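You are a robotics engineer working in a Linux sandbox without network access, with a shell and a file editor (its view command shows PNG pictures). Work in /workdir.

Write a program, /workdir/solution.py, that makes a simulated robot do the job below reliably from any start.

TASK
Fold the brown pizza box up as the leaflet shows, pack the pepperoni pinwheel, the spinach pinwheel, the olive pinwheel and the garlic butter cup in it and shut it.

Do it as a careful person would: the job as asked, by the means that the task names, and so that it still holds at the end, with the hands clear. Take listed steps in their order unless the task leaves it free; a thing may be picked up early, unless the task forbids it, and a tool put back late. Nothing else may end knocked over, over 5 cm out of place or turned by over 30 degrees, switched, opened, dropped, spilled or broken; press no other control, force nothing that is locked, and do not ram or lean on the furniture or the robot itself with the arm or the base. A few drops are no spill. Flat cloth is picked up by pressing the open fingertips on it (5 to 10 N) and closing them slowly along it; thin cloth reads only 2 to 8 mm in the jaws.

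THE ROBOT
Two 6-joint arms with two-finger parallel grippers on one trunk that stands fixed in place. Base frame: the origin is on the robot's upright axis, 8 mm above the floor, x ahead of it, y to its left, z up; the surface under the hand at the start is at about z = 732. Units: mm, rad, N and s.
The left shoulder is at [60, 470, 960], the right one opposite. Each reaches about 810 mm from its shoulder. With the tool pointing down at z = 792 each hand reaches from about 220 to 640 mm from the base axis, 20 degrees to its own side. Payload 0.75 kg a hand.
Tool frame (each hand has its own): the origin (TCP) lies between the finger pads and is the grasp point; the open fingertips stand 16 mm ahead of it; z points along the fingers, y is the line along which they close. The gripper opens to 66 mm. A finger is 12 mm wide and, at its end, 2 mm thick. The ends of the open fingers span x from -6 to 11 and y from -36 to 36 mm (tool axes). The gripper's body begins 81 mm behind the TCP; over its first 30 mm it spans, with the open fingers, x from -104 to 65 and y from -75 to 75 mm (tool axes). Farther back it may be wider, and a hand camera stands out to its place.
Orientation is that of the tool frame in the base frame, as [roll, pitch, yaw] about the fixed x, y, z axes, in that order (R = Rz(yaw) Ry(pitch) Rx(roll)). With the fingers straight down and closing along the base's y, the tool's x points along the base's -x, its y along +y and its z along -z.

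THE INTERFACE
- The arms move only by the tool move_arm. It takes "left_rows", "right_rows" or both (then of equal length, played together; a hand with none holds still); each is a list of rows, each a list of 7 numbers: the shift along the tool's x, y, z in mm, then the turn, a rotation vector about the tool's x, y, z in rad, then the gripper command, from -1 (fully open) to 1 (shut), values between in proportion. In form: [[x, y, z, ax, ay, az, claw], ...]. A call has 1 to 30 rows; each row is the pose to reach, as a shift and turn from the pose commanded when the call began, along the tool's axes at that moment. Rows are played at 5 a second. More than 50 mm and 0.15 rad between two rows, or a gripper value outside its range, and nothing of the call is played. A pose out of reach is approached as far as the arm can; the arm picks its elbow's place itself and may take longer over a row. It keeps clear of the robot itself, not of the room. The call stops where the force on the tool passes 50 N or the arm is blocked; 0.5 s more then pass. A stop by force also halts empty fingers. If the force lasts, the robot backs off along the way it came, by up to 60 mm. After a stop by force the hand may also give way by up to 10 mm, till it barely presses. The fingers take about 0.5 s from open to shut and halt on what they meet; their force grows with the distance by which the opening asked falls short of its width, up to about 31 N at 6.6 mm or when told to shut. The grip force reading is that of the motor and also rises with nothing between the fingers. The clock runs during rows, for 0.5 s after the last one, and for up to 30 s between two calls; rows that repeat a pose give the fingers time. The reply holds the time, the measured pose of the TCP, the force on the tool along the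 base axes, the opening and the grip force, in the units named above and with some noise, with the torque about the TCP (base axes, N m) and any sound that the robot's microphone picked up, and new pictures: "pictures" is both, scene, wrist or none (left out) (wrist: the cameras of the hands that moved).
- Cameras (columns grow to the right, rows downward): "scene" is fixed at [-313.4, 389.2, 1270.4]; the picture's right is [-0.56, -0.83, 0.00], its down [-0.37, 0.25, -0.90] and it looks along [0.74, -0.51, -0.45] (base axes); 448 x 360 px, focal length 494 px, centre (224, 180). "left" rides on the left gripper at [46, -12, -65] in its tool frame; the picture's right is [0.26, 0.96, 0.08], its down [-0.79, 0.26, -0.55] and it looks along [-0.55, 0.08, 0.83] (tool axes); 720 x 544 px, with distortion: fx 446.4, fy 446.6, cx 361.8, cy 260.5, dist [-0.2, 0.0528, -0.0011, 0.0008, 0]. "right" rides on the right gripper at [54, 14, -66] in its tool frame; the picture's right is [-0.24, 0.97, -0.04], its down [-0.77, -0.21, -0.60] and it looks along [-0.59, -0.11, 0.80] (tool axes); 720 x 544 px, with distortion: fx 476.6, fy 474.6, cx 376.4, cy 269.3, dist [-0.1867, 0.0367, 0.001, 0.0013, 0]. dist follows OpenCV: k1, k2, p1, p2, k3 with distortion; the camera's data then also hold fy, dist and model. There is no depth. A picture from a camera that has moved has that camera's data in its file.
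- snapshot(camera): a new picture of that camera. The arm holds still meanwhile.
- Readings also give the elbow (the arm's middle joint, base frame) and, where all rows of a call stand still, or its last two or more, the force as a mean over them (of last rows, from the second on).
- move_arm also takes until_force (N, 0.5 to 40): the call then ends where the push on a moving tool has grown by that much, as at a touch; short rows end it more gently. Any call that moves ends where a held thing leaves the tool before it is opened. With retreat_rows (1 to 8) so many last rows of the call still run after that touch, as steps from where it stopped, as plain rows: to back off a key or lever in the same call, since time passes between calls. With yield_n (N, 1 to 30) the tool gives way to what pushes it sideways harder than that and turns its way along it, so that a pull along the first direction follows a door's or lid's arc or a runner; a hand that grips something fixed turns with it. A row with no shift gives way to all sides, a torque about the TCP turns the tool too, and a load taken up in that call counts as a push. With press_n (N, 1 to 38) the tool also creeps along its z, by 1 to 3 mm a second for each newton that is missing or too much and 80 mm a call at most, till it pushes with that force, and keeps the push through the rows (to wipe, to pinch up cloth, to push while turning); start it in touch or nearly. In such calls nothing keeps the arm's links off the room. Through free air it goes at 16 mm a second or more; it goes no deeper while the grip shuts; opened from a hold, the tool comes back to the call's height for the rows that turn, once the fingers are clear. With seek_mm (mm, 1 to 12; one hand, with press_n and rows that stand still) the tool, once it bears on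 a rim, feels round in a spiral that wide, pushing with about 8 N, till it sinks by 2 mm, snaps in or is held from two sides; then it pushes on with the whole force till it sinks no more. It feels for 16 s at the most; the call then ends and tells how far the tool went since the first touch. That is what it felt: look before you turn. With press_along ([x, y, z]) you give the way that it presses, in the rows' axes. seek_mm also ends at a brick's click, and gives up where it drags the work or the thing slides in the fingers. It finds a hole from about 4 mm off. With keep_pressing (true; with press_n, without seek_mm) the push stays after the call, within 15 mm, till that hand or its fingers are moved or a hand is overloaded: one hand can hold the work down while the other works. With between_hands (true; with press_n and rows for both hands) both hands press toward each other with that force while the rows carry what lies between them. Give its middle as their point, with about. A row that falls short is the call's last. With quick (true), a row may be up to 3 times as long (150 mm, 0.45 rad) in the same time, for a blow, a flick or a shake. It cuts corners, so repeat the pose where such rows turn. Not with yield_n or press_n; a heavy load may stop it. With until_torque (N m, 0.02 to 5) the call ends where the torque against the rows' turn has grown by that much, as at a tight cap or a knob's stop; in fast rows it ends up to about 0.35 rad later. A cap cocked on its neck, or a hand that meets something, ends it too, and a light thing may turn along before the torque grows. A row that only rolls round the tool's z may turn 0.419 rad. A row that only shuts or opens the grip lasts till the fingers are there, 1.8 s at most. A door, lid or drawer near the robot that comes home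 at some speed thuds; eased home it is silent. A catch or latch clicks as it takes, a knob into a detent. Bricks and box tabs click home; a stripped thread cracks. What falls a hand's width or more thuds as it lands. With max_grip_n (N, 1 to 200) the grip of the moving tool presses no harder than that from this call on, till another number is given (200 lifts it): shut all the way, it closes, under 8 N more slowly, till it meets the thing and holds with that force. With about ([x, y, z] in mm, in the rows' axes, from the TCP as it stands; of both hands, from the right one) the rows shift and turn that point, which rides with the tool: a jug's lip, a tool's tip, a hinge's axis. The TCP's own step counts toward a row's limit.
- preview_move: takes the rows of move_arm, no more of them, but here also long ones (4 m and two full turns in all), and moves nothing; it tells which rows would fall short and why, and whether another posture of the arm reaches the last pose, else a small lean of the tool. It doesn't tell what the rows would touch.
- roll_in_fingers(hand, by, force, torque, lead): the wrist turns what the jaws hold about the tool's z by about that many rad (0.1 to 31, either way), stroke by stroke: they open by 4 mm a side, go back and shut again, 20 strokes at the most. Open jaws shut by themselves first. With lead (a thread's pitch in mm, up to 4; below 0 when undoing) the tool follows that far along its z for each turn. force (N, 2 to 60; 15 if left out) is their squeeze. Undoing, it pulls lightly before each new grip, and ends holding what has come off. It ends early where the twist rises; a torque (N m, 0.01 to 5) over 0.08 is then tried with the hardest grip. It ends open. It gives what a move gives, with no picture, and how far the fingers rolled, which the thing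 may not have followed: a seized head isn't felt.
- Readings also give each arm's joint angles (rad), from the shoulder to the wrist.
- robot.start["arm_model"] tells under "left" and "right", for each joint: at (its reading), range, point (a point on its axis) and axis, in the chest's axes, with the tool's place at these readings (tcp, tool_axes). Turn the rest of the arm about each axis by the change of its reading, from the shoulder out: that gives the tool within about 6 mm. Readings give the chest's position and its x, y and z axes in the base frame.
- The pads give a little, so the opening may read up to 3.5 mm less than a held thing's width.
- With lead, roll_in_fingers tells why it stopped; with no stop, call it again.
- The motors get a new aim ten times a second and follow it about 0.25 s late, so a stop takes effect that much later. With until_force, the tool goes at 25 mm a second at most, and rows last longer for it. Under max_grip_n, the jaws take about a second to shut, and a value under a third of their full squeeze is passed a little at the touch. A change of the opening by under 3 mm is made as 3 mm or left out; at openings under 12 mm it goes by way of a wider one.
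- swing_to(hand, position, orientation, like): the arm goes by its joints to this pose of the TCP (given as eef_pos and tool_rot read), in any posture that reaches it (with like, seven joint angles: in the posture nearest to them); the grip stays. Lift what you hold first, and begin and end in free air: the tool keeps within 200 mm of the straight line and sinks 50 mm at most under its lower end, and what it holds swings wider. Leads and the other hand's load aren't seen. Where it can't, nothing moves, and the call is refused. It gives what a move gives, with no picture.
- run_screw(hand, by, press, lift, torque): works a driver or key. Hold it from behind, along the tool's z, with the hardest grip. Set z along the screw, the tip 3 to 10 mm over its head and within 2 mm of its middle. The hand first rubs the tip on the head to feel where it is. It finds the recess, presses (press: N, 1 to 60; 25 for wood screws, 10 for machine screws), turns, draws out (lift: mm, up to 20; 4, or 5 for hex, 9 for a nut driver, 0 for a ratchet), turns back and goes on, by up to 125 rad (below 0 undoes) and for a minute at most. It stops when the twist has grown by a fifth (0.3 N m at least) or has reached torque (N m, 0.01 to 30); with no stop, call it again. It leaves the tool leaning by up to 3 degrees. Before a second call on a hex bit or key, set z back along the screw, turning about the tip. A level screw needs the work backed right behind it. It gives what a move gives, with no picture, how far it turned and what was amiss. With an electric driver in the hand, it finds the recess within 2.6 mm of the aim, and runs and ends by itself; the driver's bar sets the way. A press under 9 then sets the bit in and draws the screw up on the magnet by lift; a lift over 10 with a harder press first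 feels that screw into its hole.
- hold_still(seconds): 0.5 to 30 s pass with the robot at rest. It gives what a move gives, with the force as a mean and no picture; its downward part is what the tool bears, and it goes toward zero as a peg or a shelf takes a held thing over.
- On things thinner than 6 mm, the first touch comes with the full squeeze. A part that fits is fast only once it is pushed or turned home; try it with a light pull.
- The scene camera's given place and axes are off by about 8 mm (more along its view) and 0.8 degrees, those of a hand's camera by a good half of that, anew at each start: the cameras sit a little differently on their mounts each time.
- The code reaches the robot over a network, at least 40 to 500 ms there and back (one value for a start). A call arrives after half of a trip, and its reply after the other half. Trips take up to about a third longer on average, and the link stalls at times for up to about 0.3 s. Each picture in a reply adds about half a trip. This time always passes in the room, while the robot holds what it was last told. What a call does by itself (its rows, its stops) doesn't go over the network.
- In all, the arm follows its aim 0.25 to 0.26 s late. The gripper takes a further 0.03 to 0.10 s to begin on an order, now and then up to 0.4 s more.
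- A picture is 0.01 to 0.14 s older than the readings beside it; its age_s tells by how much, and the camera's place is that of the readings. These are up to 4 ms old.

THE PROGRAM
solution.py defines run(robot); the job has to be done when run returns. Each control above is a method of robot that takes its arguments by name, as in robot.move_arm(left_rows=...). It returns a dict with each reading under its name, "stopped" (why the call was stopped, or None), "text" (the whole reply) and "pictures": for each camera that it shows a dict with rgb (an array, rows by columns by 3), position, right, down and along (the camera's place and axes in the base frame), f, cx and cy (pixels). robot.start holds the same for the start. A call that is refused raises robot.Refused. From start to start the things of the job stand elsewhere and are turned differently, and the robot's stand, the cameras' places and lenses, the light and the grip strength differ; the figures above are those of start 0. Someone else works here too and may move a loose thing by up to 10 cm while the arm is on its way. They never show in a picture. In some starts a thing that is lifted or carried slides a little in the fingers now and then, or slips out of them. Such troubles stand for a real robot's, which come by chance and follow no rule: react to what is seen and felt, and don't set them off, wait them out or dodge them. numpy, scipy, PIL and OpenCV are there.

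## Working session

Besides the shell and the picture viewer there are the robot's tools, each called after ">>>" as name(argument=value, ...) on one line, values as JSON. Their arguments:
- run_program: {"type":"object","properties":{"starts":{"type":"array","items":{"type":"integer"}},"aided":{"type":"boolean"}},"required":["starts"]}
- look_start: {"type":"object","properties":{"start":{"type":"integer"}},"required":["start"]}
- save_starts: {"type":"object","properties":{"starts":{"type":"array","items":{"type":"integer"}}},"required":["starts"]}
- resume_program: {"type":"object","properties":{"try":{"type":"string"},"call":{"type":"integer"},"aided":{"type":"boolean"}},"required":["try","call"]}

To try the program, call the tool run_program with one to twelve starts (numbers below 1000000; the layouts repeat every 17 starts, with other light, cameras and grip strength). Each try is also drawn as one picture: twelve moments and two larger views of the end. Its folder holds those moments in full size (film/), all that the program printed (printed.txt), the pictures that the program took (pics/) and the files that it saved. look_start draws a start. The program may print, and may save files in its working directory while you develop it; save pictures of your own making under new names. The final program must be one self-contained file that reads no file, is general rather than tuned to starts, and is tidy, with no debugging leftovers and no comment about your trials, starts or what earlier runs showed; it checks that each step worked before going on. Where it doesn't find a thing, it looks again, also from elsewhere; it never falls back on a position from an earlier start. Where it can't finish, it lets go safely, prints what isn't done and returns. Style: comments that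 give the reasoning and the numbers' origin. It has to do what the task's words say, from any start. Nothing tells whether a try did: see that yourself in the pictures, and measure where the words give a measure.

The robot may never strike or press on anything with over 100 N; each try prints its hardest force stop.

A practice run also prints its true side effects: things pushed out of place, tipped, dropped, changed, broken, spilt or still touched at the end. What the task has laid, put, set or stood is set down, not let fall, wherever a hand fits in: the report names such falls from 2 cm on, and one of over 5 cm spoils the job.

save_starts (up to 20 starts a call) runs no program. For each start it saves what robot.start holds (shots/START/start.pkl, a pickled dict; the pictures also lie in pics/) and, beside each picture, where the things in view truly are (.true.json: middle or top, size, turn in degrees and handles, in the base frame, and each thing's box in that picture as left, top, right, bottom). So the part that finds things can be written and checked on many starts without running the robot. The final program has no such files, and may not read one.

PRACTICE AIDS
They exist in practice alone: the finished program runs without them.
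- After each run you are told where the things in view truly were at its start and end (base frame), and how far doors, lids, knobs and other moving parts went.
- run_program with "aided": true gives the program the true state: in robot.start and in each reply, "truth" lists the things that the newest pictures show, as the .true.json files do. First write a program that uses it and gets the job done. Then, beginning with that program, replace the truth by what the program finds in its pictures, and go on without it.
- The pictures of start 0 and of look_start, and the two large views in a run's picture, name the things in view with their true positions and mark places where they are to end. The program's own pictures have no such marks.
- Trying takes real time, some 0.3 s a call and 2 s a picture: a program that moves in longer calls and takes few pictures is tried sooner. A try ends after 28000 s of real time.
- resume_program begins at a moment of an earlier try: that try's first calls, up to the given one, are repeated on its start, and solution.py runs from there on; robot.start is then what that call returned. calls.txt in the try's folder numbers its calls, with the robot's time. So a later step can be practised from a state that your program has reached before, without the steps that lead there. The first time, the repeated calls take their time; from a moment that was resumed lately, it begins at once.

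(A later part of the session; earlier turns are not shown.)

>>> run_program(starts=[119,123,125,127,128,129,130,134,135], aided=true)

```text
start 119: the program ran to its end; ended at 1751 s after 629 calls; force stops 0; side effects: none; picture: runs/059_start119/film.png
truly, at the start (base frame, mm): brown pizza box middle [339.0, -142.0, 733.0], turned 172.0 degrees; pepperoni pinwheel middle [563.0, 156.0, 742.0], turned 90.0 degrees; brown pizza box inside top [338.0, -144.0, 735.0], turned 172.0 degrees; spinach pinwheel middle [252.0, 210.0, 742.0], turned 18.0 degrees; olive pinwheel middle [236.0, 105.0, 742.0], turned 31.0 degrees; garlic butter cup middle [390.0, 123.0, 743.0], turned -80.0 degrees; brown pizza box right side middle [223.0, -125.0, 733.0], turned to 0.0 degrees (shut 90.0, open 0.0); brown pizza box back wall middle [321.0, -263.0, 733.0], turned to -0.0 degrees (shut 90.0, open 0.0); brown pizza box left side middle [455.0, -158.0, 733.0], turned to 0.0 degrees (shut 90.0, open 0.0); brown pizza box front wall middle [356.0, -21.0, 733.0], turned to -0.0 degrees (shut 90.0, open 0.0); brown pizza box inner wall middle [364.0, 36.0, 733.0], turned to 0.0 degrees (shut 90.0, open 0.0); brown pizza box right back ear middle [206.0, -246.0, 733.0], turned to 0.0 degrees (shut 90.0, open 0.0); brown pizza box wall top middle [360.0, 8.0, 733.0], turned to -0.0 degrees (shut 90.0, open 0.0); brown pizza box right front ear middle [240.0, -4.0, 733.0], turned to -0.0 degrees (shut 90.0, open 0.0); brown pizza box left back ear middle [437.0, -279.0, 733.0], turned to 0.0 degrees (shut 90.0, open 0.0); brown pizza box left front ear middle [472.0, -37.0, 733.0], turned to -0.0 degrees (shut 90.0, open 0.0)
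truly, at the end (base frame, mm): brown pizza box middle [391.0, 66.0, 733.0], turned -178.0 degrees; brown pizza box wall top middle [388.0, 160.0, 784.0], turned to 89.0 degrees (shut 90.0, open 0.0); brown pizza box front wall middle [388.0, 163.0, 759.0], turned to 89.4 degrees (shut 90.0, open 0.0); brown pizza box lid flap middle [389.0, 151.0, 767.0], turned to 88.0 degrees (shut 90.0, open 0.0); brown pizza box lid middle [392.0, 59.0, 786.0], turned to 91.5 degrees (shut 90.0, open 0.0); brown pizza box right lid wing middle [304.0, 60.0, 766.0], turned to 87.9 degrees (shut 90.0, open 0.0); brown pizza box right side middle [300.0, 63.0, 759.0], turned to 89.5 degrees (shut 90.0, open 0.0); brown pizza box left lid wing middle [479.0, 66.0, 766.0], turned to 87.9 degrees (shut 90.0, open 0.0); brown pizza box left side middle [483.0, 69.0, 759.0], turned to 89.5 degrees (shut 90.0, open 0.0); brown pizza box back wall middle [395.0, -32.0, 759.0], turned to 87.4 degrees (shut 90.0, open 0.0)
truly, parts that move: brown pizza box right side turns from 90 (shut) to 0 (open) degrees: 0 at the start, 0 to 142.7 on the way, 89.5 at the end; brown pizza box back wall turns from 90 (shut) to 0 (open) degrees: -0 at the start, -0 to 90.6 on the way, 87.4 at the end; brown pizza box left side turns from 90 (shut) to 0 (open) degrees: 0 at the start, 0 to 139.5 on the way, 89.5 at the end; brown pizza box front wall turns from 90 (shut) to 0 (open) degrees: -0 at the start, -0 to 92.5 on the way, 89.4 at the end; brown pizza box inner wall turns from 90 (shut) to 0 (open) degrees: 0 at the start, 0 to 113.7 on the way, 90.2 at the end; brown pizza box right back ear turns from 90 (shut) to 0 (open) degrees: 0 at the start, -17.3 to 151.3 on the way, 89.4 at the end;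 brown pizza box wall top turns from 90 (shut) to 0 (open) degrees: -0 at the start, -0.1 to 97.4 on the way, 89 at the end; brown pizza box right front ear turns from 90 (shut) to 0 (open) degrees: -0 at the start, -17.4 to 137.3 on the way, 89.6 at the end

start 123: the program ran to its end; ended at 1566 s after 557 calls; force stops 0; side effects: side order is still touched; picture: runs/059_start123/film.png
truly, at the start (base frame, mm): brown pizza box middle [421.0, -136.0, 745.0], turned -170.0 degrees; pepperoni pinwheel middle [293.0, 83.0, 753.0], turned 144.0 degrees; brown pizza box inside top [421.0, -138.0, 747.0], turned -170.0 degrees; spinach pinwheel middle [373.0, 191.0, 753.0], turned 77.0 degrees; olive pinwheel middle [643.0, 177.0, 753.0], turned -59.0 degrees; garlic butter cup middle [454.0, 173.0, 754.0], turned -47.0 degrees; brown pizza box right front ear middle [285.0, -35.0, 745.0], turned to -0.0 degrees (shut 90.0, open 0.0); brown pizza box right side middle [306.0, -156.0, 745.0], turned to 0.0 degrees (shut 90.0, open 0.0); brown pizza box front wall middle [401.0, -16.0, 745.0], turned to -0.0 degrees (shut 90.0, open 0.0); brown pizza box wall top middle [396.0, 13.0, 745.0], turned to -0.0 degrees (shut 90.0, open 0.0); brown pizza box inner wall middle [391.0, 41.0, 745.0], turned to 0.0 degrees (shut 90.0, open 0.0); brown pizza box right back ear middle [326.0, -276.0, 745.0], turned to 0.0 degrees (shut 90.0, open 0.0); brown pizza box back wall middle [442.0, -257.0, 745.0], turned to -0.0 degrees (shut 90.0, open 0.0); brown pizza box left front ear middle [516.0, 4.0, 745.0], turned to -0.0 degrees (shut 90.0, open 0.0); brown pizza box left side middle [537.0, -116.0, 745.0], turned to 0.0 degrees (shut 90.0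, open 0.0); brown pizza box left back ear middle [557.0, -237.0, 745.0], turned to 0.0 degrees (shut 90.0, open 0.0)
truly, at the end (base frame, mm): brown pizza box middle [376.0, 131.0, 745.0], turned -179.0 degrees; brown pizza box inside top [376.0, 129.0, 747.0], turned -179.0 degrees; spinach pinwheel middle [567.0, 399.0, 753.0], turned 111.0 degrees; olive pinwheel middle [486.0, 399.0, 753.0], turned -26.0 degrees; garlic butter cup middle [402.0, 397.0, 754.0], turned -23.0 degrees; brown pizza box inner wall middle [374.0, 220.0, 771.0], turned to 89.9 degrees (shut 90.0, open 0.0); brown pizza box front wall middle [374.0, 227.0, 771.0], turned to 89.4 degrees (shut 90.0, open 0.0); brown pizza box right side middle [284.0, 129.0, 771.0], turned to 89.2 degrees (shut 90.0, open 0.0); brown pizza box wall top middle [374.0, 224.0, 796.0], turned to 89.3 degrees (shut 90.0, open 0.0); brown pizza box left side middle [468.0, 132.0, 771.0], turned to 89.2 degrees (shut 90.0, open 0.0); brown pizza box right front ear middle [312.0, 223.0, 771.0], turned to 89.6 degrees (shut 90.0, open 0.0); brown pizza box left front ear middle [437.0, 225.0, 771.0], turned to 89.6 degrees (shut 90.0, open 0.0); brown pizza box right back ear middle [314.0, 38.0, 771.0], turned to 93.0 degrees (shut 90.0, open 0.0); brown pizza box left back ear middle [441.0, 38.0, 771.0], turned to 89.1 degrees (shut 90.0, open 0.0); brown pizza box back wall middle [378.0, 8.0, 745.0], turned to -0.0 degrees (shut 90.0, open 0.0); brown pizza box lid flap middle [381.0, -160.0, 891.0], turned to 0.1 degrees (shut 90.0, open 0.0)
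truly, parts that move: brown pizza box right front ear turns from 90 (shut) to 0 (open) degrees: -0 at the start, -27.9 to 138.5 on the way, 89.6 at the end; brown pizza box right side turns from 90 (shut) to 0 (open) degrees: 0 at the start, 0 to 146.5 on the way, 89.2 at the end; brown pizza box front wall turns from 90 (shut) to 0 (open) degrees: -0 at the start, -0 to 91 on the way, 89.4 at the end; brown pizza box wall top turns from 90 (shut) to 0 (open) degrees: -0 at the start, -0.1 to 97.7 on the way, 89.3 at the end; brown pizza box inner wall turns from 90 (shut) to 0 (open) degrees: 0 at the start, 0 to 113.3 on the way, 89.9 at the end; brown pizza box right back ear turns from 90 (shut) to 0 (open) degrees: 0 at the start, -27.9 to 156.4 on the way, 93 at the end; brown pizza box back wall turns from 90 (shut) to 0 (open) degrees: -0 at the start, -0.1 to 11.6 on the way, -0 at the end; brown pizza box left front ear turns from 90 (shut) to 0 (open) degrees: -0 at the start, -19.2 to 137.9 on the way, 89.6 at the end

start 125: the program ran to its end; ended at 3305 s after 1489 calls; force stops 0; side effects: none; picture: runs/059_start125/film.png
truly, at the start (base frame, mm): brown pizza box middle [312.0, -145.0, 750.0], turned 176.0 degrees; pepperoni pinwheel middle [297.0, 173.0, 758.0], turned 30.0 degrees; brown pizza box inside top [312.0, -147.0, 752.0], turned 176.0 degrees; spinach pinwheel middle [305.0, 87.0, 758.0], turned 81.0 degrees; olive pinwheel middle [530.0, 86.0, 758.0], turned -23.0 degrees; garlic butter cup middle [427.0, 187.0, 760.0], turned 34.0 degrees; brown pizza box inner wall middle [324.0, 34.0, 750.0], turned to 0.0 degrees (shut 90.0, open 0.0); brown pizza box left side middle [429.0, -153.0, 750.0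], turned to 0.0 degrees (shut 90.0, open 0.0); brown pizza box left back ear middle [421.0, -275.0, 750.0], turned to 0.0 degrees (shut 90.0, open 0.0); brown pizza box wall top middle [322.0, 5.0, 750.0], turned to -0.0 degrees (shut 90.0, open 0.0); brown pizza box back wall middle [304.0, -267.0, 750.0], turned to -0.0 degrees (shut 90.0, open 0.0); brown pizza box left front ear middle [437.0, -31.0, 750.0], turned to -0.0 degrees (shut 90.0, open 0.0); brown pizza box front wall middle [320.0, -23.0, 750.0], turned to -0.0 degrees (shut 90.0, open 0.0); brown pizza box right side middle [195.0, -138.0, 750.0], turned to 0.0 degrees (shut 90.0, open 0.0); brown pizza box right back ear middle [187.0, -259.0, 750.0], turned to 0.0 degrees (shut 90.0, open 0.0); pizza box leaflet middle [646.0, -237.0, 882.0], turned -105.0 degrees
truly, at the end (base frame, mm): brown pizza box middle [380.0, 162.0, 750.0], turned -176.0 degrees; pepperoni pinwheel middle [494.0, 390.0, 758.0], turned 71.0 degrees; brown pizza box inside top [380.0, 160.0, 752.0], turned -176.0 degrees; spinach pinwheel middle [413.0, 390.0, 758.0], turned 124.0 degrees; brown pizza box wall top middle [374.0, 255.0, 802.0], turned to 89.2 degrees (shut 90.0, open 0.0); brown pizza box inner wall middle [374.0, 251.0, 776.0], turned to 90.0 degrees (shut 90.0, open 0.0); brown pizza box left side middle [472.0, 168.0, 776.0], turned to 89.2 degrees (shut 90.0, open 0.0); brown pizza box front wall middle [373.0, 258.0, 776.0], turned to 89.4 degrees (shut 90.0, open 0.0); brown pizza box lid middle [396.0, -77.0, 751.0], turned to 0.0 degrees (shut 90.0, open 0.0); brown pizza box left front ear middle [436.0, 259.0, 776.0], turned to 89.6 degrees (shut 90.0, open 0.0); brown pizza box right lid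 wing middle [309.0, -86.0, 771.0], turned to 88.3 degrees (shut 90.0, open 0.0); brown pizza box left lid wing middle [485.0, -75.0, 771.0], turned to 85.9 degrees (shut 90.0, open 0.0); brown pizza box right side middle [288.0, 155.0, 776.0], turned to 89.2 degrees (shut 90.0, open 0.0); brown pizza box left back ear middle [449.0, 74.0, 776.0], turned to 92.9 degrees (shut 90.0, open 0.0); brown pizza box lid flap middle [404.0, -189.0, 751.0], turned to 1.1 degrees (shut 90.0, open 0.0); brown pizza box right back ear middle [323.0, 65.0, 776.0], turned to 90.5 degrees (shut 90.0, open 0.0)
truly, parts that move: brown pizza box inner wall turns from 90 (shut) to 0 (open) degrees: 0 at the start, 0 to 108.2 on the way, 90 at the end; brown pizza box left side turns from 90 (shut) to 0 (open) degrees: 0 at the start, 0 to 143.6 on the way, 89.2 at the end; brown pizza box left back ear turns from 90 (shut) to 0 (open) degrees: 0 at the start, -20.4 to 93.8 on the way, 92.9 at the end; brown pizza box wall top turns from 90 (shut) to 0 (open) degrees: -0 at the start, -0.1 to 97.8 on the way, 89.2 at the end; brown pizza box back wall turns from 90 (shut) to 0 (open) degrees: -0 at the start, -2.3 to 90.5 on the way, 0 at the end; brown pizza box left front ear turns from 90 (shut) to 0 (open) degrees: -0 at the start, -20.5 to 145.4 on the way, 89.6 at the end; brown pizza box front wall turns from 90 (shut) to 0 (open) degrees: -0 at the start, -0 to 90.8 on the way, 89.4 at the end; brown pizza box right side turns from 90 (shut) to 0 (open) degrees: 0 at the start, 0 to 144.8 on the way, 89.2 at the end

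start 127: the program ran to its end; ended at 1796 s after 682 calls; force stops 0; side effects: none; picture: runs/059_start127/film.png
truly, at the start (base frame, mm): brown pizza box middle [376.0, -156.0, 745.0], turned 169.0 degrees; brown pizza box inside top [375.0, -157.0, 746.0], turned 169.0 degrees; spinach pinwheel middle [510.0, 116.0, 752.0], turned -74.0 degrees; olive pinwheel middle [587.0, 186.0, 752.0], turned 147.0 degrees; garlic butter cup middle [421.0, 72.0, 754.0], turned 77.0 degrees; brown pizza box left side middle [491.0, -178.0, 745.0], turned to 0.0 degrees (shut 90.0, open 0.0); brown pizza box back wall middle [352.0, -276.0, 745.0], turned to -0.0 degrees (shut 90.0, open 0.0); brown pizza box right side middle [261.0, -133.0, 745.0], turned to 0.0 degrees (shut 90.0, open 0.0); brown pizza box front wall middle [399.0, -36.0, 745.0], turned to -0.0 degrees (shut 90.0, open 0.0); brown pizza box left back ear middle [467.0, -298.0, 745.0], turned to 0.0 degrees (shut 90.0, open 0.0); brown pizza box wall top middle [405.0, -7.0, 745.0], turned to -0.0 degrees (shut 90.0, open 0.0); brown pizza box left front ear middle [514.0, -58.0, 745.0], turned to -0.0 degrees (shut 90.0, open 0.0); brown pizza box inner wall middle [410.0, 20.0, 745.0], turned to 0.0 degrees (shut 90.0, open 0.0); brown pizza box lid middle [329.0, -390.0, 745.0], turned to 0.0 degrees (shut 90.0, open 0.0); pizza box leaflet middle [673.0, -249.0, 876.0], turned -98.0 degrees; brown pizza box left lid wing middle [434.0, -415.0, 745.0], turned to 0.0 degrees (shut 90.0, open 0.0)
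truly, at the end (base frame, mm): brown pizza box wall top middle [399.0, 177.0, 796.0], turned to 89.1 degrees (shut 90.0, open 0.0); brown pizza box right front ear middle [337.0, 177.0, 770.0], turned to 89.6 degrees (shut 90.0, open 0.0); brown pizza box front wall middle [399.0, 181.0, 770.0], turned to 89.4 degrees (shut 90.0, open 0.0); brown pizza box inner wall middle [399.0, 174.0, 771.0], turned to 90.1 degrees (shut 90.0, open 0.0); brown pizza box lid flap middle [399.0, 170.0, 768.0], turned to 88.6 degrees (shut 90.0, open 0.0); brown pizza box lid middle [400.0, 79.0, 792.0], turned to 91.6 degrees (shut 90.0, open 0.0); brown pizza box right side middle [308.0, 83.0, 770.0], turned to 89.5 degrees (shut 90.0, open 0.0); brown pizza box right lid wing middle [312.0, 81.0, 772.0], turned to 88.0 degrees (shut 90.0, open 0.0); brown pizza box left side middle [492.0, 85.0, 770.0], turned to 89.5 degrees (shut 90.0, open 0.0); pizza box leaflet middle [673.0, -249.0, 876.0], turned -98.0 degrees; brown pizza box back wall middle [401.0, -13.0, 770.0], turned to 90.4 degrees (shut 90.0, open 0.0)
truly, parts that move: brown pizza box left side turns from 90 (shut) to 0 (open) degrees: 0 at the start, 0 to 141.2 on the way, 89.5 at the end; brown pizza box back wall turns from 90 (shut) to 0 (open) degrees: -0 at the start, -0.1 to 90.6 on the way, 90.4 at the end; brown pizza box right side turns from 90 (shut) to 0 (open) degrees: 0 at the start, 0 to 142.3 on the way, 89.5 at the end; brown pizza box front wall turns from 90 (shut) to 0 (open) degrees: -0 at the start, -0 to 92 on the way, 89.4 at the end; brown pizza box left back ear turns from 90 (shut) to 0 (open) degrees: 0 at the start, -13.8 to 91.5 on the way, 91.3 at the end; brown pizza box wall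 top turns from 90 (shut) to 0 (open) degrees: -0 at the start, -0.1 to 89.6 on the way, 89.1 at the end; brown pizza box left front ear turns from 90 (shut) to 0 (open) degrees: -0 at the start, -13.9 to 136.3 on the way, 89.6 at the end; brown pizza box inner wall turns from 90 (shut) to 0 (open) degrees: 0 at the start, 0 to 108.3 on the way, 90.1 at the end

start 128: the program did not end by itself; ended at 363 s after 142 calls; force stops 0; side effects: pinwheel broken; side order is still touched; picture: runs/059_start128/film.png
truly, at the start (base frame, mm): brown pizza box middle [334.0, -162.0, 737.0], turned 173.0 degrees; pepperoni pinwheel middle [374.0, 196.0, 746.0], turned 135.0 degrees; brown pizza box inside top [334.0, -164.0, 738.0], turned 173.0 degrees; spinach pinwheel middle [471.0, 130.0, 746.0], turned 127.0 degrees; olive pinwheel middle [370.0, 91.0, 746.0], turned -8.0 degrees; garlic butter cup middle [543.0, 130.0, 745.0], turned 93.0 degrees; brown pizza box front wall middle [350.0, -41.0, 737.0], turned to -0.0 degrees (shut 90.0, open 0.0); brown pizza box wall top middle [353.0, -12.0, 737.0], turned to -0.0 degrees (shut 90.0, open 0.0); brown pizza box inner wall middle [357.0, 16.0, 737.0], turned to 0.0 degrees (shut 90.0, open 0.0); brown pizza box right side middle [218.0, -147.0, 737.0], turned to -0.0 degrees (shut 90.0, open 0.0); brown pizza box left side middle [450.0, -177.0, 737.0], turned to 0.0 degrees (shut 90.0, open 0.0); brown pizza box left front ear middle [466.0, -55.0, 737.0], turned to -0.0 degrees (shut 90.0, open 0.0); brown pizza box back wall middle [318.0, -283.0, 737.0], turned to -0.0 degrees (shut 90.0, open 0.0); brown pizza box right back ear middle [202.0, -268.0, 737.0], turned to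 0.0 degrees (shut 90.0, open 0.0); brown pizza box left back ear middle [434.0, -298.0, 737.0], turned to 0.0 degrees (shut 90.0, open 0.0); brown pizza box lid middle [303.0, -399.0, 737.0], turned to 0.0 degrees (shut 90.0, open 0.0)
truly, at the end (base frame, mm): brown pizza box middle [372.0, 102.0, 737.0], turned 180.0 degrees; pepperoni pinwheel middle [572.0, 389.0, 746.0], turned 167.0 degrees; brown pizza box inside top [372.0, 101.0, 738.0], turned 180.0 degrees; spinach pinwheel middle [413.0, 390.0, 746.0], turned 154.0 degrees; olive pinwheel middle [571.0, 473.0, 746.0], turned 46.0 degrees; garlic butter cup middle [489.0, 391.0, 745.0], turned 118.0 degrees; brown pizza box right side middle [255.0, 103.0, 737.0], turned to 0.0 degrees (shut 90.0, open 0.0); brown pizza box back wall middle [372.0, -20.0, 737.0], turned to 0.0 degrees (shut 90.0, open 0.0); brown pizza box left side middle [490.0, 102.0, 737.0], turned to 0.0 degrees (shut 90.0, open 0.0); brown pizza box left front ear middle [490.0, 225.0, 737.0], turned to 0.0 degrees (shut 90.0, open 0.0); brown pizza box right back ear middle [255.0, -19.0, 737.0], turned to 0.0 degrees (shut 90.0, open 0.0); brown pizza box front wall middle [373.0, 225.0, 737.0], turned to 0.0 degrees (shut 90.0, open 0.0); brown pizza box right front ear middle [256.0, 225.0, 737.0], turned to 0.0 degrees (shut 90.0, open 0.0); brown pizza box left back ear middle [489.0, -20.0, 737.0], turned to 0.0 degrees (shut 90.0, open 0.0); brown pizza box wall top middle [373.0, 254.0, 737.0], turned to -0.0 degrees (shut 90.0, open 0.0); brown pizza box inner wall middle [373.0, 282.0, 737.0], turned to 0.0 degrees (shut 90.0, open 0.0)
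truly, parts that move: brown pizza box front wall turns from 90 (shut) to 0 (open) degrees: -0 at the start, -0 to -0 on the way, 0 at the end; brown pizza box wall top turns from 90 (shut) to 0 (open) degrees: -0 at the start, -0.1 to -0 on the way, -0 at the end; brown pizza box inner wall turns from 90 (shut) to 0 (open) degrees: 0 at the start, 0 to 0.1 on the way, 0 at the end; brown pizza box right side turns from 90 (shut) to 0 (open) degrees: -0 at the start, -0 to -0 on the way, 0 at the end; brown pizza box left side turns from 90 (shut) to 0 (open) degrees: 0 at the start, 0 to 0 on the way, 0 at the end; brown pizza box left front ear turns from 90 (shut) to 0 (open) degrees: -0 at the start, -0 to -0 on the way, 0 at the end; brown pizza box back wall turns from 90 (shut) to 0 (open) degrees: -0 at the start, -0 to -0 on the way, 0 at the end; brown pizza box right back ear turns from 90 (shut) to 0 (open) degrees: 0 at the start, 0 to 0 on the way, 0 at the end
r[  -1. -259.  104.] d[-1.3  1.3  0.7] F[-0. -1. -4.] g66/0.0 | 372 102 737 yaw -0  
[102] L move_box:1062 n154 0.96 e[ 0.5 -0.6 -0. ]
[103 247s] P survey_blank:945 l[-44. 342. 206.] d[ 1.1 -2.1 -0.9] F[ 1. -0. -3.] g66/0.1 | 372 102 737 yaw -0  
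[105 258s] P view_from:938 r[ 56. -68. 227.] d[ 0.4 -0.4  0.6] F[-4. -8. -2.] g66/0.0 | 372 102 737 yaw 0  
[107 262s] P view_from:938 r[   4. -126.  102.] d[-2.1 -0.6 -1.8] F[-2. -2.  1.] g66/0.1 | 372 101 737 yaw -0  
[109 266s] P view_from:938 r[ -96. -115.  159.] d[-0.3  0.8  1.9] F[ 0.  1. -3.] g66/0.1 | 372 102 737 yaw 0  
[111 270s] P view_from:938 r[-105. -138.  103.] d[-0.8 -0.4  1.5] F[ 3.  5. -1.] g66/0.1 | 372 102 737 yaw -0  
[113 274s] P view_from:938 r[-79. -12. 126.] d[-1.8 -0.5  0.2] F[-4. -7.  1.] g66/0.0 | 372 102 737 yaw 0  
[115 278s] P view_from:938 r[-25. -35. 186.] d[ 0.4 -0.6  1.7] F[ 4.  6. -2.] g66/0.0 | 372 102 737 yaw 0  
[117 283s] P survey_blank:945 r[ -52. -555.  207.] d[-0.2  1.2  0.9] F[5. 1. 0.] g66/0.0 | 372 102 737 yaw -0  
[118 290s] P view_from:938 l[  3.  57. 230.] d[ 0.1 -0.6  0.7] F[-2.  4. -2.] g66/0.0 | 372 102 737 yaw -0  
[120 295s] P view_from:938 l[-27.  26. 107.] d[-1.4 -1.  -0.3] F[-4.  3.  1.] g66/0.1 | 372 102 737 yaw -0  
[122 299s] P view_from:938 l[-49.  71. 179.] d[ 0.4 -0.3 -0.2] F[-6.  5. -0.] g66/0.1 | 372 102 737 yaw -0  
[124 304s] P view_from:938 l[-125.  146.  104.] d[-0.9 -1.   0.4] F[ 5. -3. -2.] g66/0.0 | 372 102 737 yaw -0  
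[126 309s] P view_from:938 l[  2. 139. 100.] d[ 0.8 -0.1  0.3] F[-4.  5. -0.] g66/0.1 | 372 102 737 yaw -0  
[128 314s] P view_from:938 l[  0. 148. 161.] d[-0.4 -0.8  0.2] F[ 4. -5. -1.] g66/0.1 | 372 102 737 yaw -0  
SURVEY True [374.6 106.9 737.8] [2.6 5.3 0.8] [ -1.7  -0.2   1.8 -26.8   0.7  -0.6] [  3.8   2.4  -3.1  20.5 -39.1 100.8]
[132 339s] P centre_blank:1605 l[-23. 221. 176.] d[0.2 0.8 0.4] F[-6.  2. -2.] g66/0.0 r[ -26. -439.  175.] d[ 0.7  0.5 -0.6] F[-4. -3.  0.] g66/0.1 | 372 102 737 yaw -0  
[134 341s] DONE centre | 372 102 737 yaw -0  
STEP fside call 134
[136 343s] P hold:1016 l[-25. 221. 177.] d[-1.3  1.3  0.5] F[-5.  1. -1.] g66/0.1 | 372 102 737 yaw -0  
[138 353s] P hold:1017 r[-25. -12.  75.] d[-0.3 -0.3  1.2] F[1. 0. 3.] g66/0.0 | 372 102 737 yaw 0  
[139] L hold:1018 n57 0.99 e[ 0.3  0.3 -0.2]
[140 357s] P hold:1019 r[-25. -11.   3.] d[-0.2  0.6 -1.2] F[-1. -1. 23.] g66/0.0 | 372 102 737 yaw -0  
[141 362s] P prise_up:1082 l[108.  45.  76.] d[-1.2 -0.2  2.6] F[ 3. -1.  3.] g66/0.1 | 372 102 737 yaw -0

start 129: the program ran to its end; ended at 1841 s after 640 calls; force stops 0; side effects: none; picture: runs/059_start129/film.png
truly, at the start (base frame, mm): brown pizza box middle [384.0, -146.0, 743.0], turned -177.0 degrees; pepperoni pinwheel middle [394.0, 124.0, 751.0], turned -59.0 degrees; brown pizza box inside top [384.0, -148.0, 744.0], turned -177.0 degrees; spinach pinwheel middle [289.0, 244.0, 751.0], turned -138.0 degrees; olive pinwheel middle [523.0, 200.0, 751.0], turned 175.0 degrees; garlic butter cup middle [566.0, 50.0, 752.0], turned 0.0 degrees; brown pizza box left side middle [501.0, -141.0, 743.0], turned to 0.0 degrees (shut 90.0, open 0.0); brown pizza box front wall middle [378.0, -24.0, 743.0],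 turned to -0.0 degrees (shut 90.0, open 0.0); brown pizza box right side middle [267.0, -152.0, 743.0], turned to 0.0 degrees (shut 90.0, open 0.0); brown pizza box back wall middle [390.0, -269.0, 743.0], turned to -0.0 degrees (shut 90.0, open 0.0); brown pizza box wall top middle [377.0, 5.0, 743.0], turned to -0.0 degrees (shut 90.0, open 0.0); brown pizza box left front ear middle [495.0, -19.0, 743.0], turned to -0.0 degrees (shut 90.0, open 0.0); brown pizza box left back ear middle [507.0, -263.0, 743.0], turned to 0.0 degrees (shut 90.0, open 0.0); brown pizza box right front ear middle [261.0, -30.0, 743.0], turned to -0.0 degrees (shut 90.0, open 0.0); brown pizza box right back ear middle [273.0, -274.0, 743.0], turned to 0.0 degrees (shut 90.0, open 0.0); brown pizza box inner wall middle [376.0, 33.0, 743.0], turned to 0.0 degrees (shut 90.0, open 0.0)
truly, at the end (base frame, mm): brown pizza box wall top middle [393.0, 162.0, 794.0], turned to 89.4 degrees (shut 90.0, open 0.0); brown pizza box right front ear middle [330.0, 161.0, 769.0], turned to 89.6 degrees (shut 90.0, open 0.0); brown pizza box front wall middle [393.0, 166.0, 768.0], turned to 89.4 degrees (shut 90.0, open 0.0); brown pizza box inner wall middle [393.0, 159.0, 769.0], turned to 89.8 degrees (shut 90.0, open 0.0); brown pizza box lid flap middle [393.0, 155.0, 766.0], turned to 88.2 degrees (shut 90.0, open 0.0); brown pizza box lid middle [394.0, 64.0, 791.0], turned to 92.0 degrees (shut 90.0, open 0.0); brown pizza box right side middle [303.0, 67.0, 768.0], turned to 89.5 degrees (shut 90.0, open 0.0); brown pizza box right lid wing middle [307.0, 65.0, 770.0], turned to 88.5 degrees (shut 90.0, open 0.0); brown pizza box left lid wing middle [482.0, 68.0, 770.0], turned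 to 88.0 degrees (shut 90.0, open 0.0); brown pizza box left side middle [486.0, 70.0, 768.0], turned to 89.5 degrees (shut 90.0, open 0.0); brown pizza box back wall middle [396.0, -28.0, 768.0], turned to 90.0 degrees (shut 90.0, open 0.0); pizza box leaflet middle [716.0, -218.0, 874.0], turned -87.0 degrees
truly, parts that move: brown pizza box left side turns from 90 (shut) to 0 (open) degrees: 0 at the start, 0 to 142 on the way, 89.5 at the end; brown pizza box front wall turns from 90 (shut) to 0 (open) degrees: -0 at the start, -0 to 91.2 on the way, 89.4 at the end; brown pizza box right side turns from 90 (shut) to 0 (open) degrees: 0 at the start, 0 to 145 on the way, 89.5 at the end; brown pizza box back wall turns from 90 (shut) to 0 (open) degrees: -0 at the start, -0 to 90.6 on the way, 90 at the end; brown pizza box wall top turns from 90 (shut) to 0 (open) degrees: -0 at the start, -0.1 to 97.2 on the way, 89.4 at the end; brown pizza box left front ear turns from 90 (shut) to 0 (open) degrees: -0 at the start, -16.1 to 137.5 on the way, 89.6 at the end; brown pizza box left back ear turns from 90 (shut) to 0 (open) degrees: 0 at the start, -16.1 to 152.9 on the way, 90.9 at the end; brown pizza box right front ear turns from 90 (shut) to 0 (open) degrees: -0 at the start, -24.6 to 136.6 on the way, 89.6 at the end

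start 130: the program ran to its end; ended at 1915 s after 714 calls; force stops 0; side effects: side order front is still touched; picture: runs/059_start130/film.png
truly, at the start (base frame, mm): brown pizza box middle [291.0, -163.0, 732.0], turned -179.0 degrees; pepperoni pinwheel middle [449.0, 191.0, 740.0], turned 29.0 degrees; brown pizza box inside top [292.0, -164.0, 733.0], turned -179.0 degrees; spinach pinwheel middle [525.0, 41.0, 740.0], turned -83.0 degrees; olive pinwheel middle [384.0, 157.0, 740.0], turned -150.0 degrees; garlic butter cup middle [243.0, 131.0, 741.0], turned -52.0 degrees; brown pizza box left side middle [409.0, -161.0, 732.0], turned to 0.0 degrees (shut 90.0, open 0.0); brown pizza box left back ear middle [410.0, -283.0, 732.0], turned to 0.0 degrees (shut 90.0, open 0.0); brown pizza box back wall middle [293.0, -285.0, 732.0], turned to -0.0 degrees (shut 90.0, open 0.0); brown pizza box left front ear middle [407.0, -39.0, 732.0], turned to -0.0 degrees (shut 90.0, open 0.0); pizza box leaflet middle [611.0, -264.0, 863.0], turned -87.0 degrees; brown pizza box front wall middle [290.0, -40.0, 732.0], turned to -0.0 degrees (shut 90.0, open 0.0); brown pizza box wall top middle [290.0, -11.0, 732.0], turned to -0.0 degrees (shut 90.0, open 0.0); brown pizza box inner wall middle [290.0, 17.0, 732.0], turned to 0.0 degrees (shut 90.0, open 0.0); brown pizza box left lid wing middle [401.0, -404.0, 732.0], turned to 0.0 degrees (shut 90.0, open 0.0); brown pizza box lid middle [294.0, -402.0, 732.0], turned to 0.0 degrees (shut 90.0, open 0.0)
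truly, at the end (base frame, mm): brown pizza box middle [402.0, 265.0, 732.0], turned -180.0 degrees; pepperoni pinwheel middle [439.0, 220.0, 743.0], turned 32.0 degrees; brown pizza box inside top [402.0, 264.0, 733.0], turned -180.0 degrees; spinach pinwheel middle [367.0, 291.0, 743.0], turned -87.0 degrees; olive pinwheel middle [367.0, 222.0, 743.0], turned -160.0 degrees; garlic butter cup middle [436.0, 292.0, 744.0], turned -35.0 degrees; brown pizza box wall top middle [401.0, 359.0, 783.0], turned to 89.2 degrees (shut 90.0, open 0.0); brown pizza box front wall middle [401.0, 362.0, 758.0], turned to 89.4 degrees (shut 90.0, open 0.0); brown pizza box inner wall middle [401.0, 355.0, 758.0], turned to 90.0 degrees (shut 90.0, open 0.0); brown pizza box lid flap middle [403.0, 58.0, 944.0], turned to 69.1 degrees (shut 90.0, open 0.0); brown pizza box left side middle [494.0, 266.0, 758.0], turned to 89.2 degrees (shut 90.0, open 0.0); brown pizza box right side middle [310.0, 265.0, 758.0], turned to 89.1 degrees (shut 90.0, open 0.0); brown pizza box lid middle [402.0, 88.0, 847.0], turned to 18.6 degrees (shut 90.0, open 0.0); brown pizza box left lid wing middle [491.0, 104.0, 860.0], turned to 85.9 degrees (shut 90.0, open 0.0); brown pizza box right lid wing middle [311.0, 103.0, 860.0], turned to 77.6 degrees (shut 90.0, open 0.0); brown pizza box left back ear middle [465.0, 172.0, 758.0], turned to 89.1 degrees (shut 90.0, open 0.0)
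truly, parts that move: brown pizza box left side turns from 90 (shut) to 0 (open) degrees: 0 at the start, 0 to 143.6 on the way, 89.2 at the end; brown pizza box left back ear turns from 90 (shut) to 0 (open) degrees: 0 at the start, -20.5 to 100.9 on the way, 89.1 at the end; brown pizza box back wall turns from 90 (shut) to 0 (open) degrees: -0 at the start, -1.1 to 90.9 on the way, 43 at the end; brown pizza box left front ear turns from 90 (shut) to 0 (open) degrees: -0 at the start, -20.5 to 137 on the way, 89.6 at the end; brown pizza box front wall turns from 90 (shut) to 0 (open) degrees: -0 at the start, -0 to 91.3 on the way, 89.4 at the end; brown pizza box wall top turns from 90 (shut) to 0 (open) degrees: -0 at the start, -0.1 to 97.3 on the way, 89.2 at the end; brown pizza box inner wall turns from 90 (shut) to 0 (open) degrees: 0 at the start, 0 to 109.1 on the way, 90 at the end; brown pizza box left lid wing turns from 90 (shut) to 0 (open) degrees: 0 at the start, 0 to 145.1 on the way, 85.9 at the end

start 134: the program ran to its end; ended at 3842 s after 1587 calls; force stops 1, the hardest at 50 N; side effects: none; picture: runs/059_start134/film.png
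truly, at the start (base frame, mm): brown pizza box middle [348.0, -289.0, 734.0], turned 164.0 degrees; pepperoni pinwheel middle [554.0, 44.0, 742.0], turned 82.0 degrees; brown pizza box inside top [347.0, -290.0, 736.0], turned 164.0 degrees; spinach pinwheel middle [430.0, 63.0, 742.0], turned 151.0 degrees; olive pinwheel middle [469.0, -36.0, 742.0], turned 133.0 degrees; garlic butter cup middle [325.0, 100.0, 744.0], turned 145.0 degrees; brown pizza box front wall middle [381.0, -171.0, 734.0], turned to -0.0 degrees (shut 90.0, open 0.0); brown pizza box wall top middle [389.0, -144.0, 734.0], turned to -0.0 degrees (shut 90.0, open 0.0); brown pizza box inner wall middle [397.0, -116.0, 734.0], turned to 0.0 degrees (shut 90.0, open 0.0); brown pizza box right front ear middle [269.0, -139.0, 734.0], turned to -0.0 degrees (shut 90.0, open 0.0); brown pizza box left front ear middle [494.0, -203.0, 734.0], turned to -0.0 degrees (shut 90.0, open 0.0); brown pizza box right side middle [235.0, -256.0, 734.0], turned to 0.0 degrees (shut 90.0, open 0.0); brown pizza box left side middle [460.0, -321.0, 734.0], turned to 0.0 degrees (shut 90.0, open 0.0); brown pizza box back wall middle [314.0, -406.0, 734.0], turned to -0.0 degrees (shut 90.0, open 0.0); brown pizza box right back ear middle [201.0, -373.0, 734.0], turned to 0.0 degrees (shut 90.0, open 0.0); brown pizza box left back ear middle [426.0, -438.0, 734.0], turned to 0.0 degrees (shut 90.0, open 0.0)
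truly, at the end (base frame, mm): brown pizza box middle [413.0, 166.0, 734.0], turned -174.0 degrees; pepperoni pinwheel middle [457.0, 121.0, 745.0], turned 121.0 degrees; brown pizza box inside top [413.0, 165.0, 736.0], turned -174.0 degrees; spinach pinwheel middle [382.0, 114.0, 745.0], turned 142.0 degrees; olive pinwheel middle [375.0, 186.0, 745.0], turned 154.0 degrees; garlic butter cup middle [444.0, 197.0, 747.0], turned 171.0 degrees; brown pizza box wall top middle [403.0, 259.0, 785.0], turned to 92.1 degrees (shut 90.0, open 0.0); brown pizza box front wall middle [403.0, 263.0, 760.0], turned to 89.4 degrees (shut 90.0, open 0.0); brown pizza box inner wall middle [404.0, 256.0, 760.0], turned to 87.1 degrees (shut 90.0, open 0.0); brown pizza box right side middle [322.0, 157.0, 760.0], turned to 89.5 degrees (shut 90.0, open 0.0); brown pizza box left side middle [504.0, 176.0, 760.0], turned to 89.5 degrees (shut 90.0, open 0.0); brown pizza box lid flap middle [434.0, -37.0, 948.0], turned to 67.9 degrees (shut 90.0, open 0.0); brown pizza box right back ear middle [360.0, 67.0, 760.0], turned to 89.2 degrees (shut 90.0, open 0.0); brown pizza box left back ear middle [486.0, 78.0, 760.0], turned to 86.1 degrees (shut 90.0, open 0.0); brown pizza box right lid wing middle [339.0, -2.0, 863.0], turned to 78.0 degrees (shut 90.0, open 0.0); brown pizza box back wall middle [425.0, 52.0, 752.0], turned to 43.2 degrees (shut 90.0, open 0.0)
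truly, parts that move: brown pizza box front wall turns from 90 (shut) to 0 (open) degrees: -0 at the start, -0 to 91.3 on the way, 89.4 at the end; brown pizza box wall top turns from 90 (shut) to 0 (open) degrees: -0 at the start, -0.1 to 97.2 on the way, 92.1 at the end; brown pizza box inner wall turns from 90 (shut) to 0 (open) degrees: 0 at the start, -0.1 to 108.5 on the way, 87.1 at the end; brown pizza box right front ear turns from 90 (shut) to 0 (open) degrees: -0 at the start, -23.1 to 137.1 on the way, 89.6 at the end; brown pizza box left front ear turns from 90 (shut) to 0 (open) degrees: -0 at the start, -19.8 to 141.1 on the way, 89.6 at the end; brown pizza box right side turns from 90 (shut) to 0 (open) degrees: 0 at the start, 0 to 144.4 on the way, 89.5 at the end; brown pizza box left side turns from 90 (shut) to 0 (open) degrees: 0 at the start, 0 to 143.3 on the way, 89.5 at the end; brown pizza box back wall turns from 90 (shut) to 0 (open) degrees: -0 at the start, -0 to 91.3 on the way, 43.2 at the end

start 135: the program ran to its end; ended at 794 s after 296 calls; force stops 0; side effects: side order is still touched; picture: runs/059_start135/film.png
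truly, at the start (base frame, mm): brown pizza box middle [320.0, -168.0, 750.0], turned -178.0 degrees; pepperoni pinwheel middle [511.0, 148.0, 759.0], turned -9.0 degrees; brown pizza box inside top [320.0, -170.0, 751.0], turned -178.0 degrees; spinach pinwheel middle [319.0, 66.0, 759.0], turned -29.0 degrees; olive pinwheel middle [441.0, 13.0, 759.0], turned -143.0 degrees; garlic butter cup middle [423.0, 157.0, 759.0], turned 50.0 degrees; brown pizza box left side middle [437.0, -164.0, 750.0], turned to 0.0 degrees (shut 90.0, open 0.0); brown pizza box left front ear middle [433.0, -41.0, 750.0], turned to -0.0 degrees (shut 90.0, open 0.0); brown pizza box front wall middle [316.0, -46.0, 750.0], turned to -0.0 degrees (shut 90.0, open 0.0); brown pizza box left back ear middle [442.0, -285.0, 750.0], turned to 0.0 degrees (shut 90.0, open 0.0); brown pizza box back wall middle [325.0, -290.0, 750.0], turned to -0.0 degrees (shut 90.0, open 0.0); brown pizza box wall top middle [315.0, -17.0, 750.0], turned to -0.0 degrees (shut 90.0, open 0.0); brown pizza box inner wall middle [314.0, 12.0, 750.0], turned to 0.0 degrees (shut 90.0, open 0.0); pizza box leaflet middle [616.0, -278.0, 881.0], turned -95.0 degrees; brown pizza box left lid wing middle [436.0, -407.0, 750.0], turned to 0.0 degrees (shut 90.0, open 0.0); brown pizza box lid middle [329.0, -407.0, 750.0], turned to 0.0 degrees (shut 90.0, open 0.0)
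truly, at the end (base frame, mm): brown pizza box middle [388.0, -13.0, 750.0], turned 178.0 degrees; pepperoni pinwheel middle [481.0, 396.0, 759.0], turned 16.0 degrees; brown pizza box inside top [388.0, -14.0, 751.0], turned 178.0 degrees; spinach pinwheel middle [401.0, 396.0, 759.0], turned 16.0 degrees; garlic butter cup middle [560.0, 397.0, 759.0], turned 82.0 degrees; brown pizza box back wall middle [384.0, -135.0, 750.0], turned to 0.0 degrees (shut 90.0, open 0.0); brown pizza box left side middle [481.0, -16.0, 776.0], turned to 86.9 degrees (shut 90.0, open 0.0); brown pizza box right side middle [296.0, -10.0, 776.0], turned to 86.9 degrees (shut 90.0, open 0.0); brown pizza box left back ear middle [483.0, -137.0, 775.0], turned to -12.1 degrees (shut 90.0, open 0.0); brown pizza box right back ear middle [285.0, -131.0, 775.0], turned to -12.6 degrees (shut 90.0, open 0.0); brown pizza box front wall middle [392.0, 110.0, 750.0], turned to 0.0 degrees (shut 90.0, open 0.0); brown pizza box left front ear middle [491.0, 106.0, 775.0], turned to -12.1 degrees (shut 90.0, open 0.0); brown pizza box right front ear middle [293.0, 112.0, 775.0], turned to -12.7 degrees (shut 90.0, open 0.0); brown pizza box wall top middle [393.0, 138.0, 750.0], turned to -0.0 degrees (shut 90.0, open 0.0); brown pizza box lid middle [381.0, -252.0, 750.0], turned to -0.0 degrees (shut 90.0, open 0.0); brown pizza box inner wall middle [394.0, 167.0, 750.0], turned to 0.1 degrees (shut 90.0, open 0.0)
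truly, parts that move: brown pizza box left side turns from 90 (shut) to 0 (open) degrees: 0 at the start, 0 to 146.8 on the way, 86.9 at the end; brown pizza box left front ear turns from 90 (shut) to 0 (open) degrees: -0 at the start, -27.9 to -0 on the way, -12.1 at the end; brown pizza box front wall turns from 90 (shut) to 0 (open) degrees: -0 at the start, -0 to -0 on the way, 0 at the end; brown pizza box left back ear turns from 90 (shut) to 0 (open) degrees: 0 at the start, -27.9 to 0 on the way, -12.1 at the end; brown pizza box back wall turns from 90 (shut) to 0 (open) degrees: -0 at the start, -0 to -0 on the way, 0 at the end; brown pizza box wall top turns from 90 (shut) to 0 (open) degrees: -0 at the start, -0.2 to 0.1 on the way, -0 at the end; brown pizza box inner wall turns from 90 (shut) to 0 (open) degrees: 0 at the start, 0 to 0.2 on the way, 0.1 at the end; brown pizza box left lid wing turns from 90 (shut) to 0 (open) degrees: 0 at the start, 0 to 0.1 on the way, 0.1 at the end
```

```bash
cd /workdir; cat sm; for s in 123 135 130; do ./sm 059_start$s 260 14; done; grep -A12 CRASH runs/059_start1{23,35,30}/printed.txt | cut -c1-200 | grep -v "^[^ ]* *$" | tail -30
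```

```text
#!/bin/bash
# ./sm run : troubles of a batch
for d in runs/$1*; do echo "== $d $(grep -E 'DONE|END' $d/printed.txt | tail -1 | cut -c1-200)"; grep -E '^(TROUBLE|CRASH|STEP)|^   #|Error|Failed:|L FAIL' $d/printed.txt | grep -v 'click, click\|held thing\|the readings are from after the stop); the commanded pose is now the measured one..$' | sed 's/(the readings are.*measured one//; s/(.attempt., [0-9]*), //' | cut -c1-${2:-220} | awk '/^STEP/{s=$0;next}{if(s)print s; s=""; print}' | head -${3:-12}; done
== runs/059_start123 [335 874s] DONE roll | 393 -17 745 yaw 2  front=89 top=90 inner=90 fS=89 fFE=90 fBE=74 nS=89 nFE=90 nBE=92
STEP bears call 246
[263 632s] L FAIL fold_ear:1187<fold_ears:1199 | 391 -14 745 yaw 0  fS=79 fFE=82 fBE=74 nS=80 nFE=82 nBE=-13
STEP front call 279
[283 684s] L FAIL hold:1018<raise_front:1206 | 391 -13 745 yaw 0  fS=79 fFE=82 fBE=74 nS=79 nFE=82 nBE=92
STEP back call 335
[378 1007s] L FAIL raise_back:1311<crease_back:1339 | 369 142 745 yaw 1  front=89 top=89 inner=90 lid=48 flap=1 fS=89 fFE?90 fBE=74 nS=89 nFE?90 nBE=92
[380 1012s] L FAIL raise_back:1311<crease_back:1339 | 369 142 745 yaw 1  front=89 top=89 inner=90 lid=48 flap=1 fS=89 fFE?90 fBE=74 nS=89 nFE?90 nBE=92
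[382 1019s] L FAIL raise_back:1311<crease_back:1339 | 369 142 745 yaw 1  front=89 top=89 inner=90 lid=48 flap=1 fS=89 fFE=90 fBE=74 nS=89 nFE=90 nBE=92
TROUBLE 383 the box cannot be made out [('crease_back', 1339), ('raise_back', 1311), ('look_from_above', 990)]
[427 1164s] L FAIL fold_ear:1187<fold_ears:1199 | 398 5 745 yaw 1  front=89 top=89 inner=90 lid=2 flap=1 fS=89 fFE?90 fBE=88 nS=89 nFE?90 nBE=92
[467 1288s] L FAIL raise_back:1311<crease_back:1339 | 377 137 745 yaw 1  front=89 top=89 inner=90 lid=46 fS=89 fFE?90 fBE=87 nS=89 nFE?90 nBE=92
[469 1293s] L FAIL raise_back:1311<crease_back:1339 | 377 137 745 yaw 1  front=89 top=89 inner=90 lid=46 fS=89 fFE?90 fBE=87 nS=89 nFE?90 nBE=92
[471 1300s] L FAIL raise_back:1311<crease_back:1339 | 377 137 745 yaw 1  front=89 top=89 inner=90 lid=46 fS=89 fFE=90 fBE=87 nS=89 nFE=90 nBE=92
TROUBLE 472 the box cannot be made out [('crease_back', 1339), ('raise_back', 1311), ('look_from_above', 990)]
== runs/059_start135 [237 627s] DONE nside | 401 24 750 yaw -8  fS=87 fFE=-12 fBE=-12 nS=87 nFE=-13 nBE=-13
STEP nside call 182
[214 561s] L FAIL raise_panel:1167<raise_side:1174 | 401 24 750 yaw -8  fS=87 fFE=-12 fBE=-12 nS=23
[232 609s] L FAIL raise_panel:1167<raise_side:1174 | 401 24 750 yaw -8  fS=87 fFE=-12 fBE=-12 nS=87 nFE=-13 nBE=-13
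STEP fears call 237
TROUBLE 260 the left hand cannot reach [507. 122. 866.] [('<lambda>', 1618), ('fold_ears', 1199), ('fold_ear', 1186), ('bend', 1137)]
TROUBLE 278 the left hand cannot reach [508. 124. 866.] [('<lambda>', 1618), ('fold_ears', 1199), ('fold_ear', 1186), ('bend', 1137)]
CRASH Traceback (most recent call last):
<run_path>.Failed: the left hand cannot reach [507. 125. 785.]
== runs/059_start130 [657 1658s] DONE pack | 397 74 732 yaw 1  front=89 top=89 inner=90 back?39 lid=3 flap=70 fS=89 fFE?90 fBE?89 fW?86 nS=89 nFE=90 nBE=89 nW=80
STEP fears call 209
[245 561s] L FAIL fold_ear:1187<fold_ears:1199 | 396 -11 732 yaw -0  fS=79 fFE=81 fBE=-7 nS=81 nFE=81 nBE=-10
[247 568s] L FAIL look:975<fold_ear:1187 | 396 -11 732 yaw -0  fS=79 fFE=81 fBE=-7 nS=81 nFE=81 nBE=-10
[249 573s] L FAIL look:975<fold_ear:1187 | 396 -11 732 yaw -0  fS=79 fFE=81 fBE=-7 nS=81 nFE=81 nBE=-10
STEP bears call 254
[271 636s] L FAIL fold_ear:1187<fold_ears:1199 | 366 -14 732 yaw -10  fS=85 fFE=37 fBE=-5 nS=86 nFE=65 nBE=-10
[273 642s] L FAIL look:975<fold_ear:1187 | 366 -15 732 yaw -10  fS=84 fFE=37 fBE=-5 nS=86 nFE=65 nBE=-10
[275 647s] L FAIL look:975<fold_ear:1187 | 366 -14 732 yaw -10  fS=84 fFE=37 fBE=-5 nS=86 nFE=65 nBE=-10
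[277 655s] L FAIL look:975<fold_ear:1187 | 366 -14 732 yaw -10  fS=84 fFE=37 fBE=-5 nS=86 nFE=65 nBE=-10
TROUBLE 278 the box cannot be made out [('<lambda>', 1619), ('fold_ears', 1199), ('fold_ear', 1187), ('look', 975)]
STEP flap call 500
[524 1338s] L FAIL raise_panel:1167<fold_flap:1351 | 398 181 732 yaw 0  front=89 top=89 inner?90 flap=25 fS=89 fFE?90 fBE=89 fW=86 nS=89 nFE?90 nBE=89 nW=80
STEP shut call 657
[674 1758s] L FAIL shut:1400<attempt:1634 | 400 173 732 yaw 1  front=89 top=89 inner=90 back=42 lid=17 flap=69 fS?89 fFE?90 fBE?89 fW?86 nS=89 nFE=90 nBE=89 nW=79
runs/059_start123/printed.txt-  File "solution.py", line 1311, in raise_back
runs/059_start123/printed.txt-    self.look_from_above({"back": (0, 60)})
runs/059_start123/printed.txt-    ~~~~~~~~~~~~~~~~~~~~^^^^^^^^^^^^^^^^^^^
runs/059_start123/printed.txt-  File "solution.py", line 990, in look_from_above
runs/059_start135/printed.txt:CRASH Traceback (most recent call last):
runs/059_start135/printed.txt-  File "solution.py", line 1749, in run
runs/059_start135/printed.txt-    if st in S: j.attempt(*S[st][1:])
runs/059_start135/printed.txt-                ~~~~~~~~~^^^^^^^^^^^^
runs/059_start135/printed.txt-  File "solution.py", line 1639, in attempt
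runs/059_start135/printed.txt-    return action()
runs/059_start135/printed.txt-  File "solution.py", line 1618, in <lambda>
runs/059_start135/printed.txt-    ("folding in the front ears", lambda: self.fold_ears("front"), ears("front")),
runs/059_start135/printed.txt-                                          ~~~~~~~~~~~~~~^^^^^^^^^
runs/059_start135/printed.txt-  File "solution.py", line 1199, in fold_ears
runs/059_start135/printed.txt-    self.fold_ear(arm, name)
runs/059_start135/printed.txt-    ~~~~~~~~~~~~~^^^^^^^^^^^
runs/059_start135/printed.txt-  File "solution.py", line 1186, in fold_ear
runs/059_start130/printed.txt:CRASH Traceback (most recent call last):
runs/059_start130/printed.txt-  File "solution.py", line 1749, in run
runs/059_start130/printed.txt-    if st in S: j.attempt(*S[st][1:])
runs/059_start130/printed.txt-                ~~~~~~~~~^^^^^^^^^^^^
runs/059_start130/printed.txt-  File "solution.py", line 1639, in attempt
runs/059_start130/printed.txt-    return action()
runs/059_start130/printed.txt-  File "solution.py", line 1381, in shut
runs/059_start130/printed.txt-    way.line(at(*angles, np.interp(sum(angles), (45, 70, 82, 102), (165, 150, 130, nearest))), 40)
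runs/059_start130/printed.txt-    ~~~~~~~~^^^^^^^^^^^^^^^^^^^^^^^^^^^^^^^^^^^^^^^^^^^^^^^^^^^^^^^^^^^^^^^^^^^^^^^^^^^^^^^^^^^^^^
runs/059_start130/printed.txt-  File "solution.py", line 234, in line
runs/059_start130/printed.txt-    q = self._reach(frame(begin[:3, :3] @ rot(spin * part), begin[:3, 3] + move * part), q)
runs/059_start130/printed.txt-  File "solution.py", line 223, in _reach
runs/059_start130/printed.txt-    raise Failed(f"the {self.arm.name} hand cannot reach {pose[:3, 3].round()}")
```

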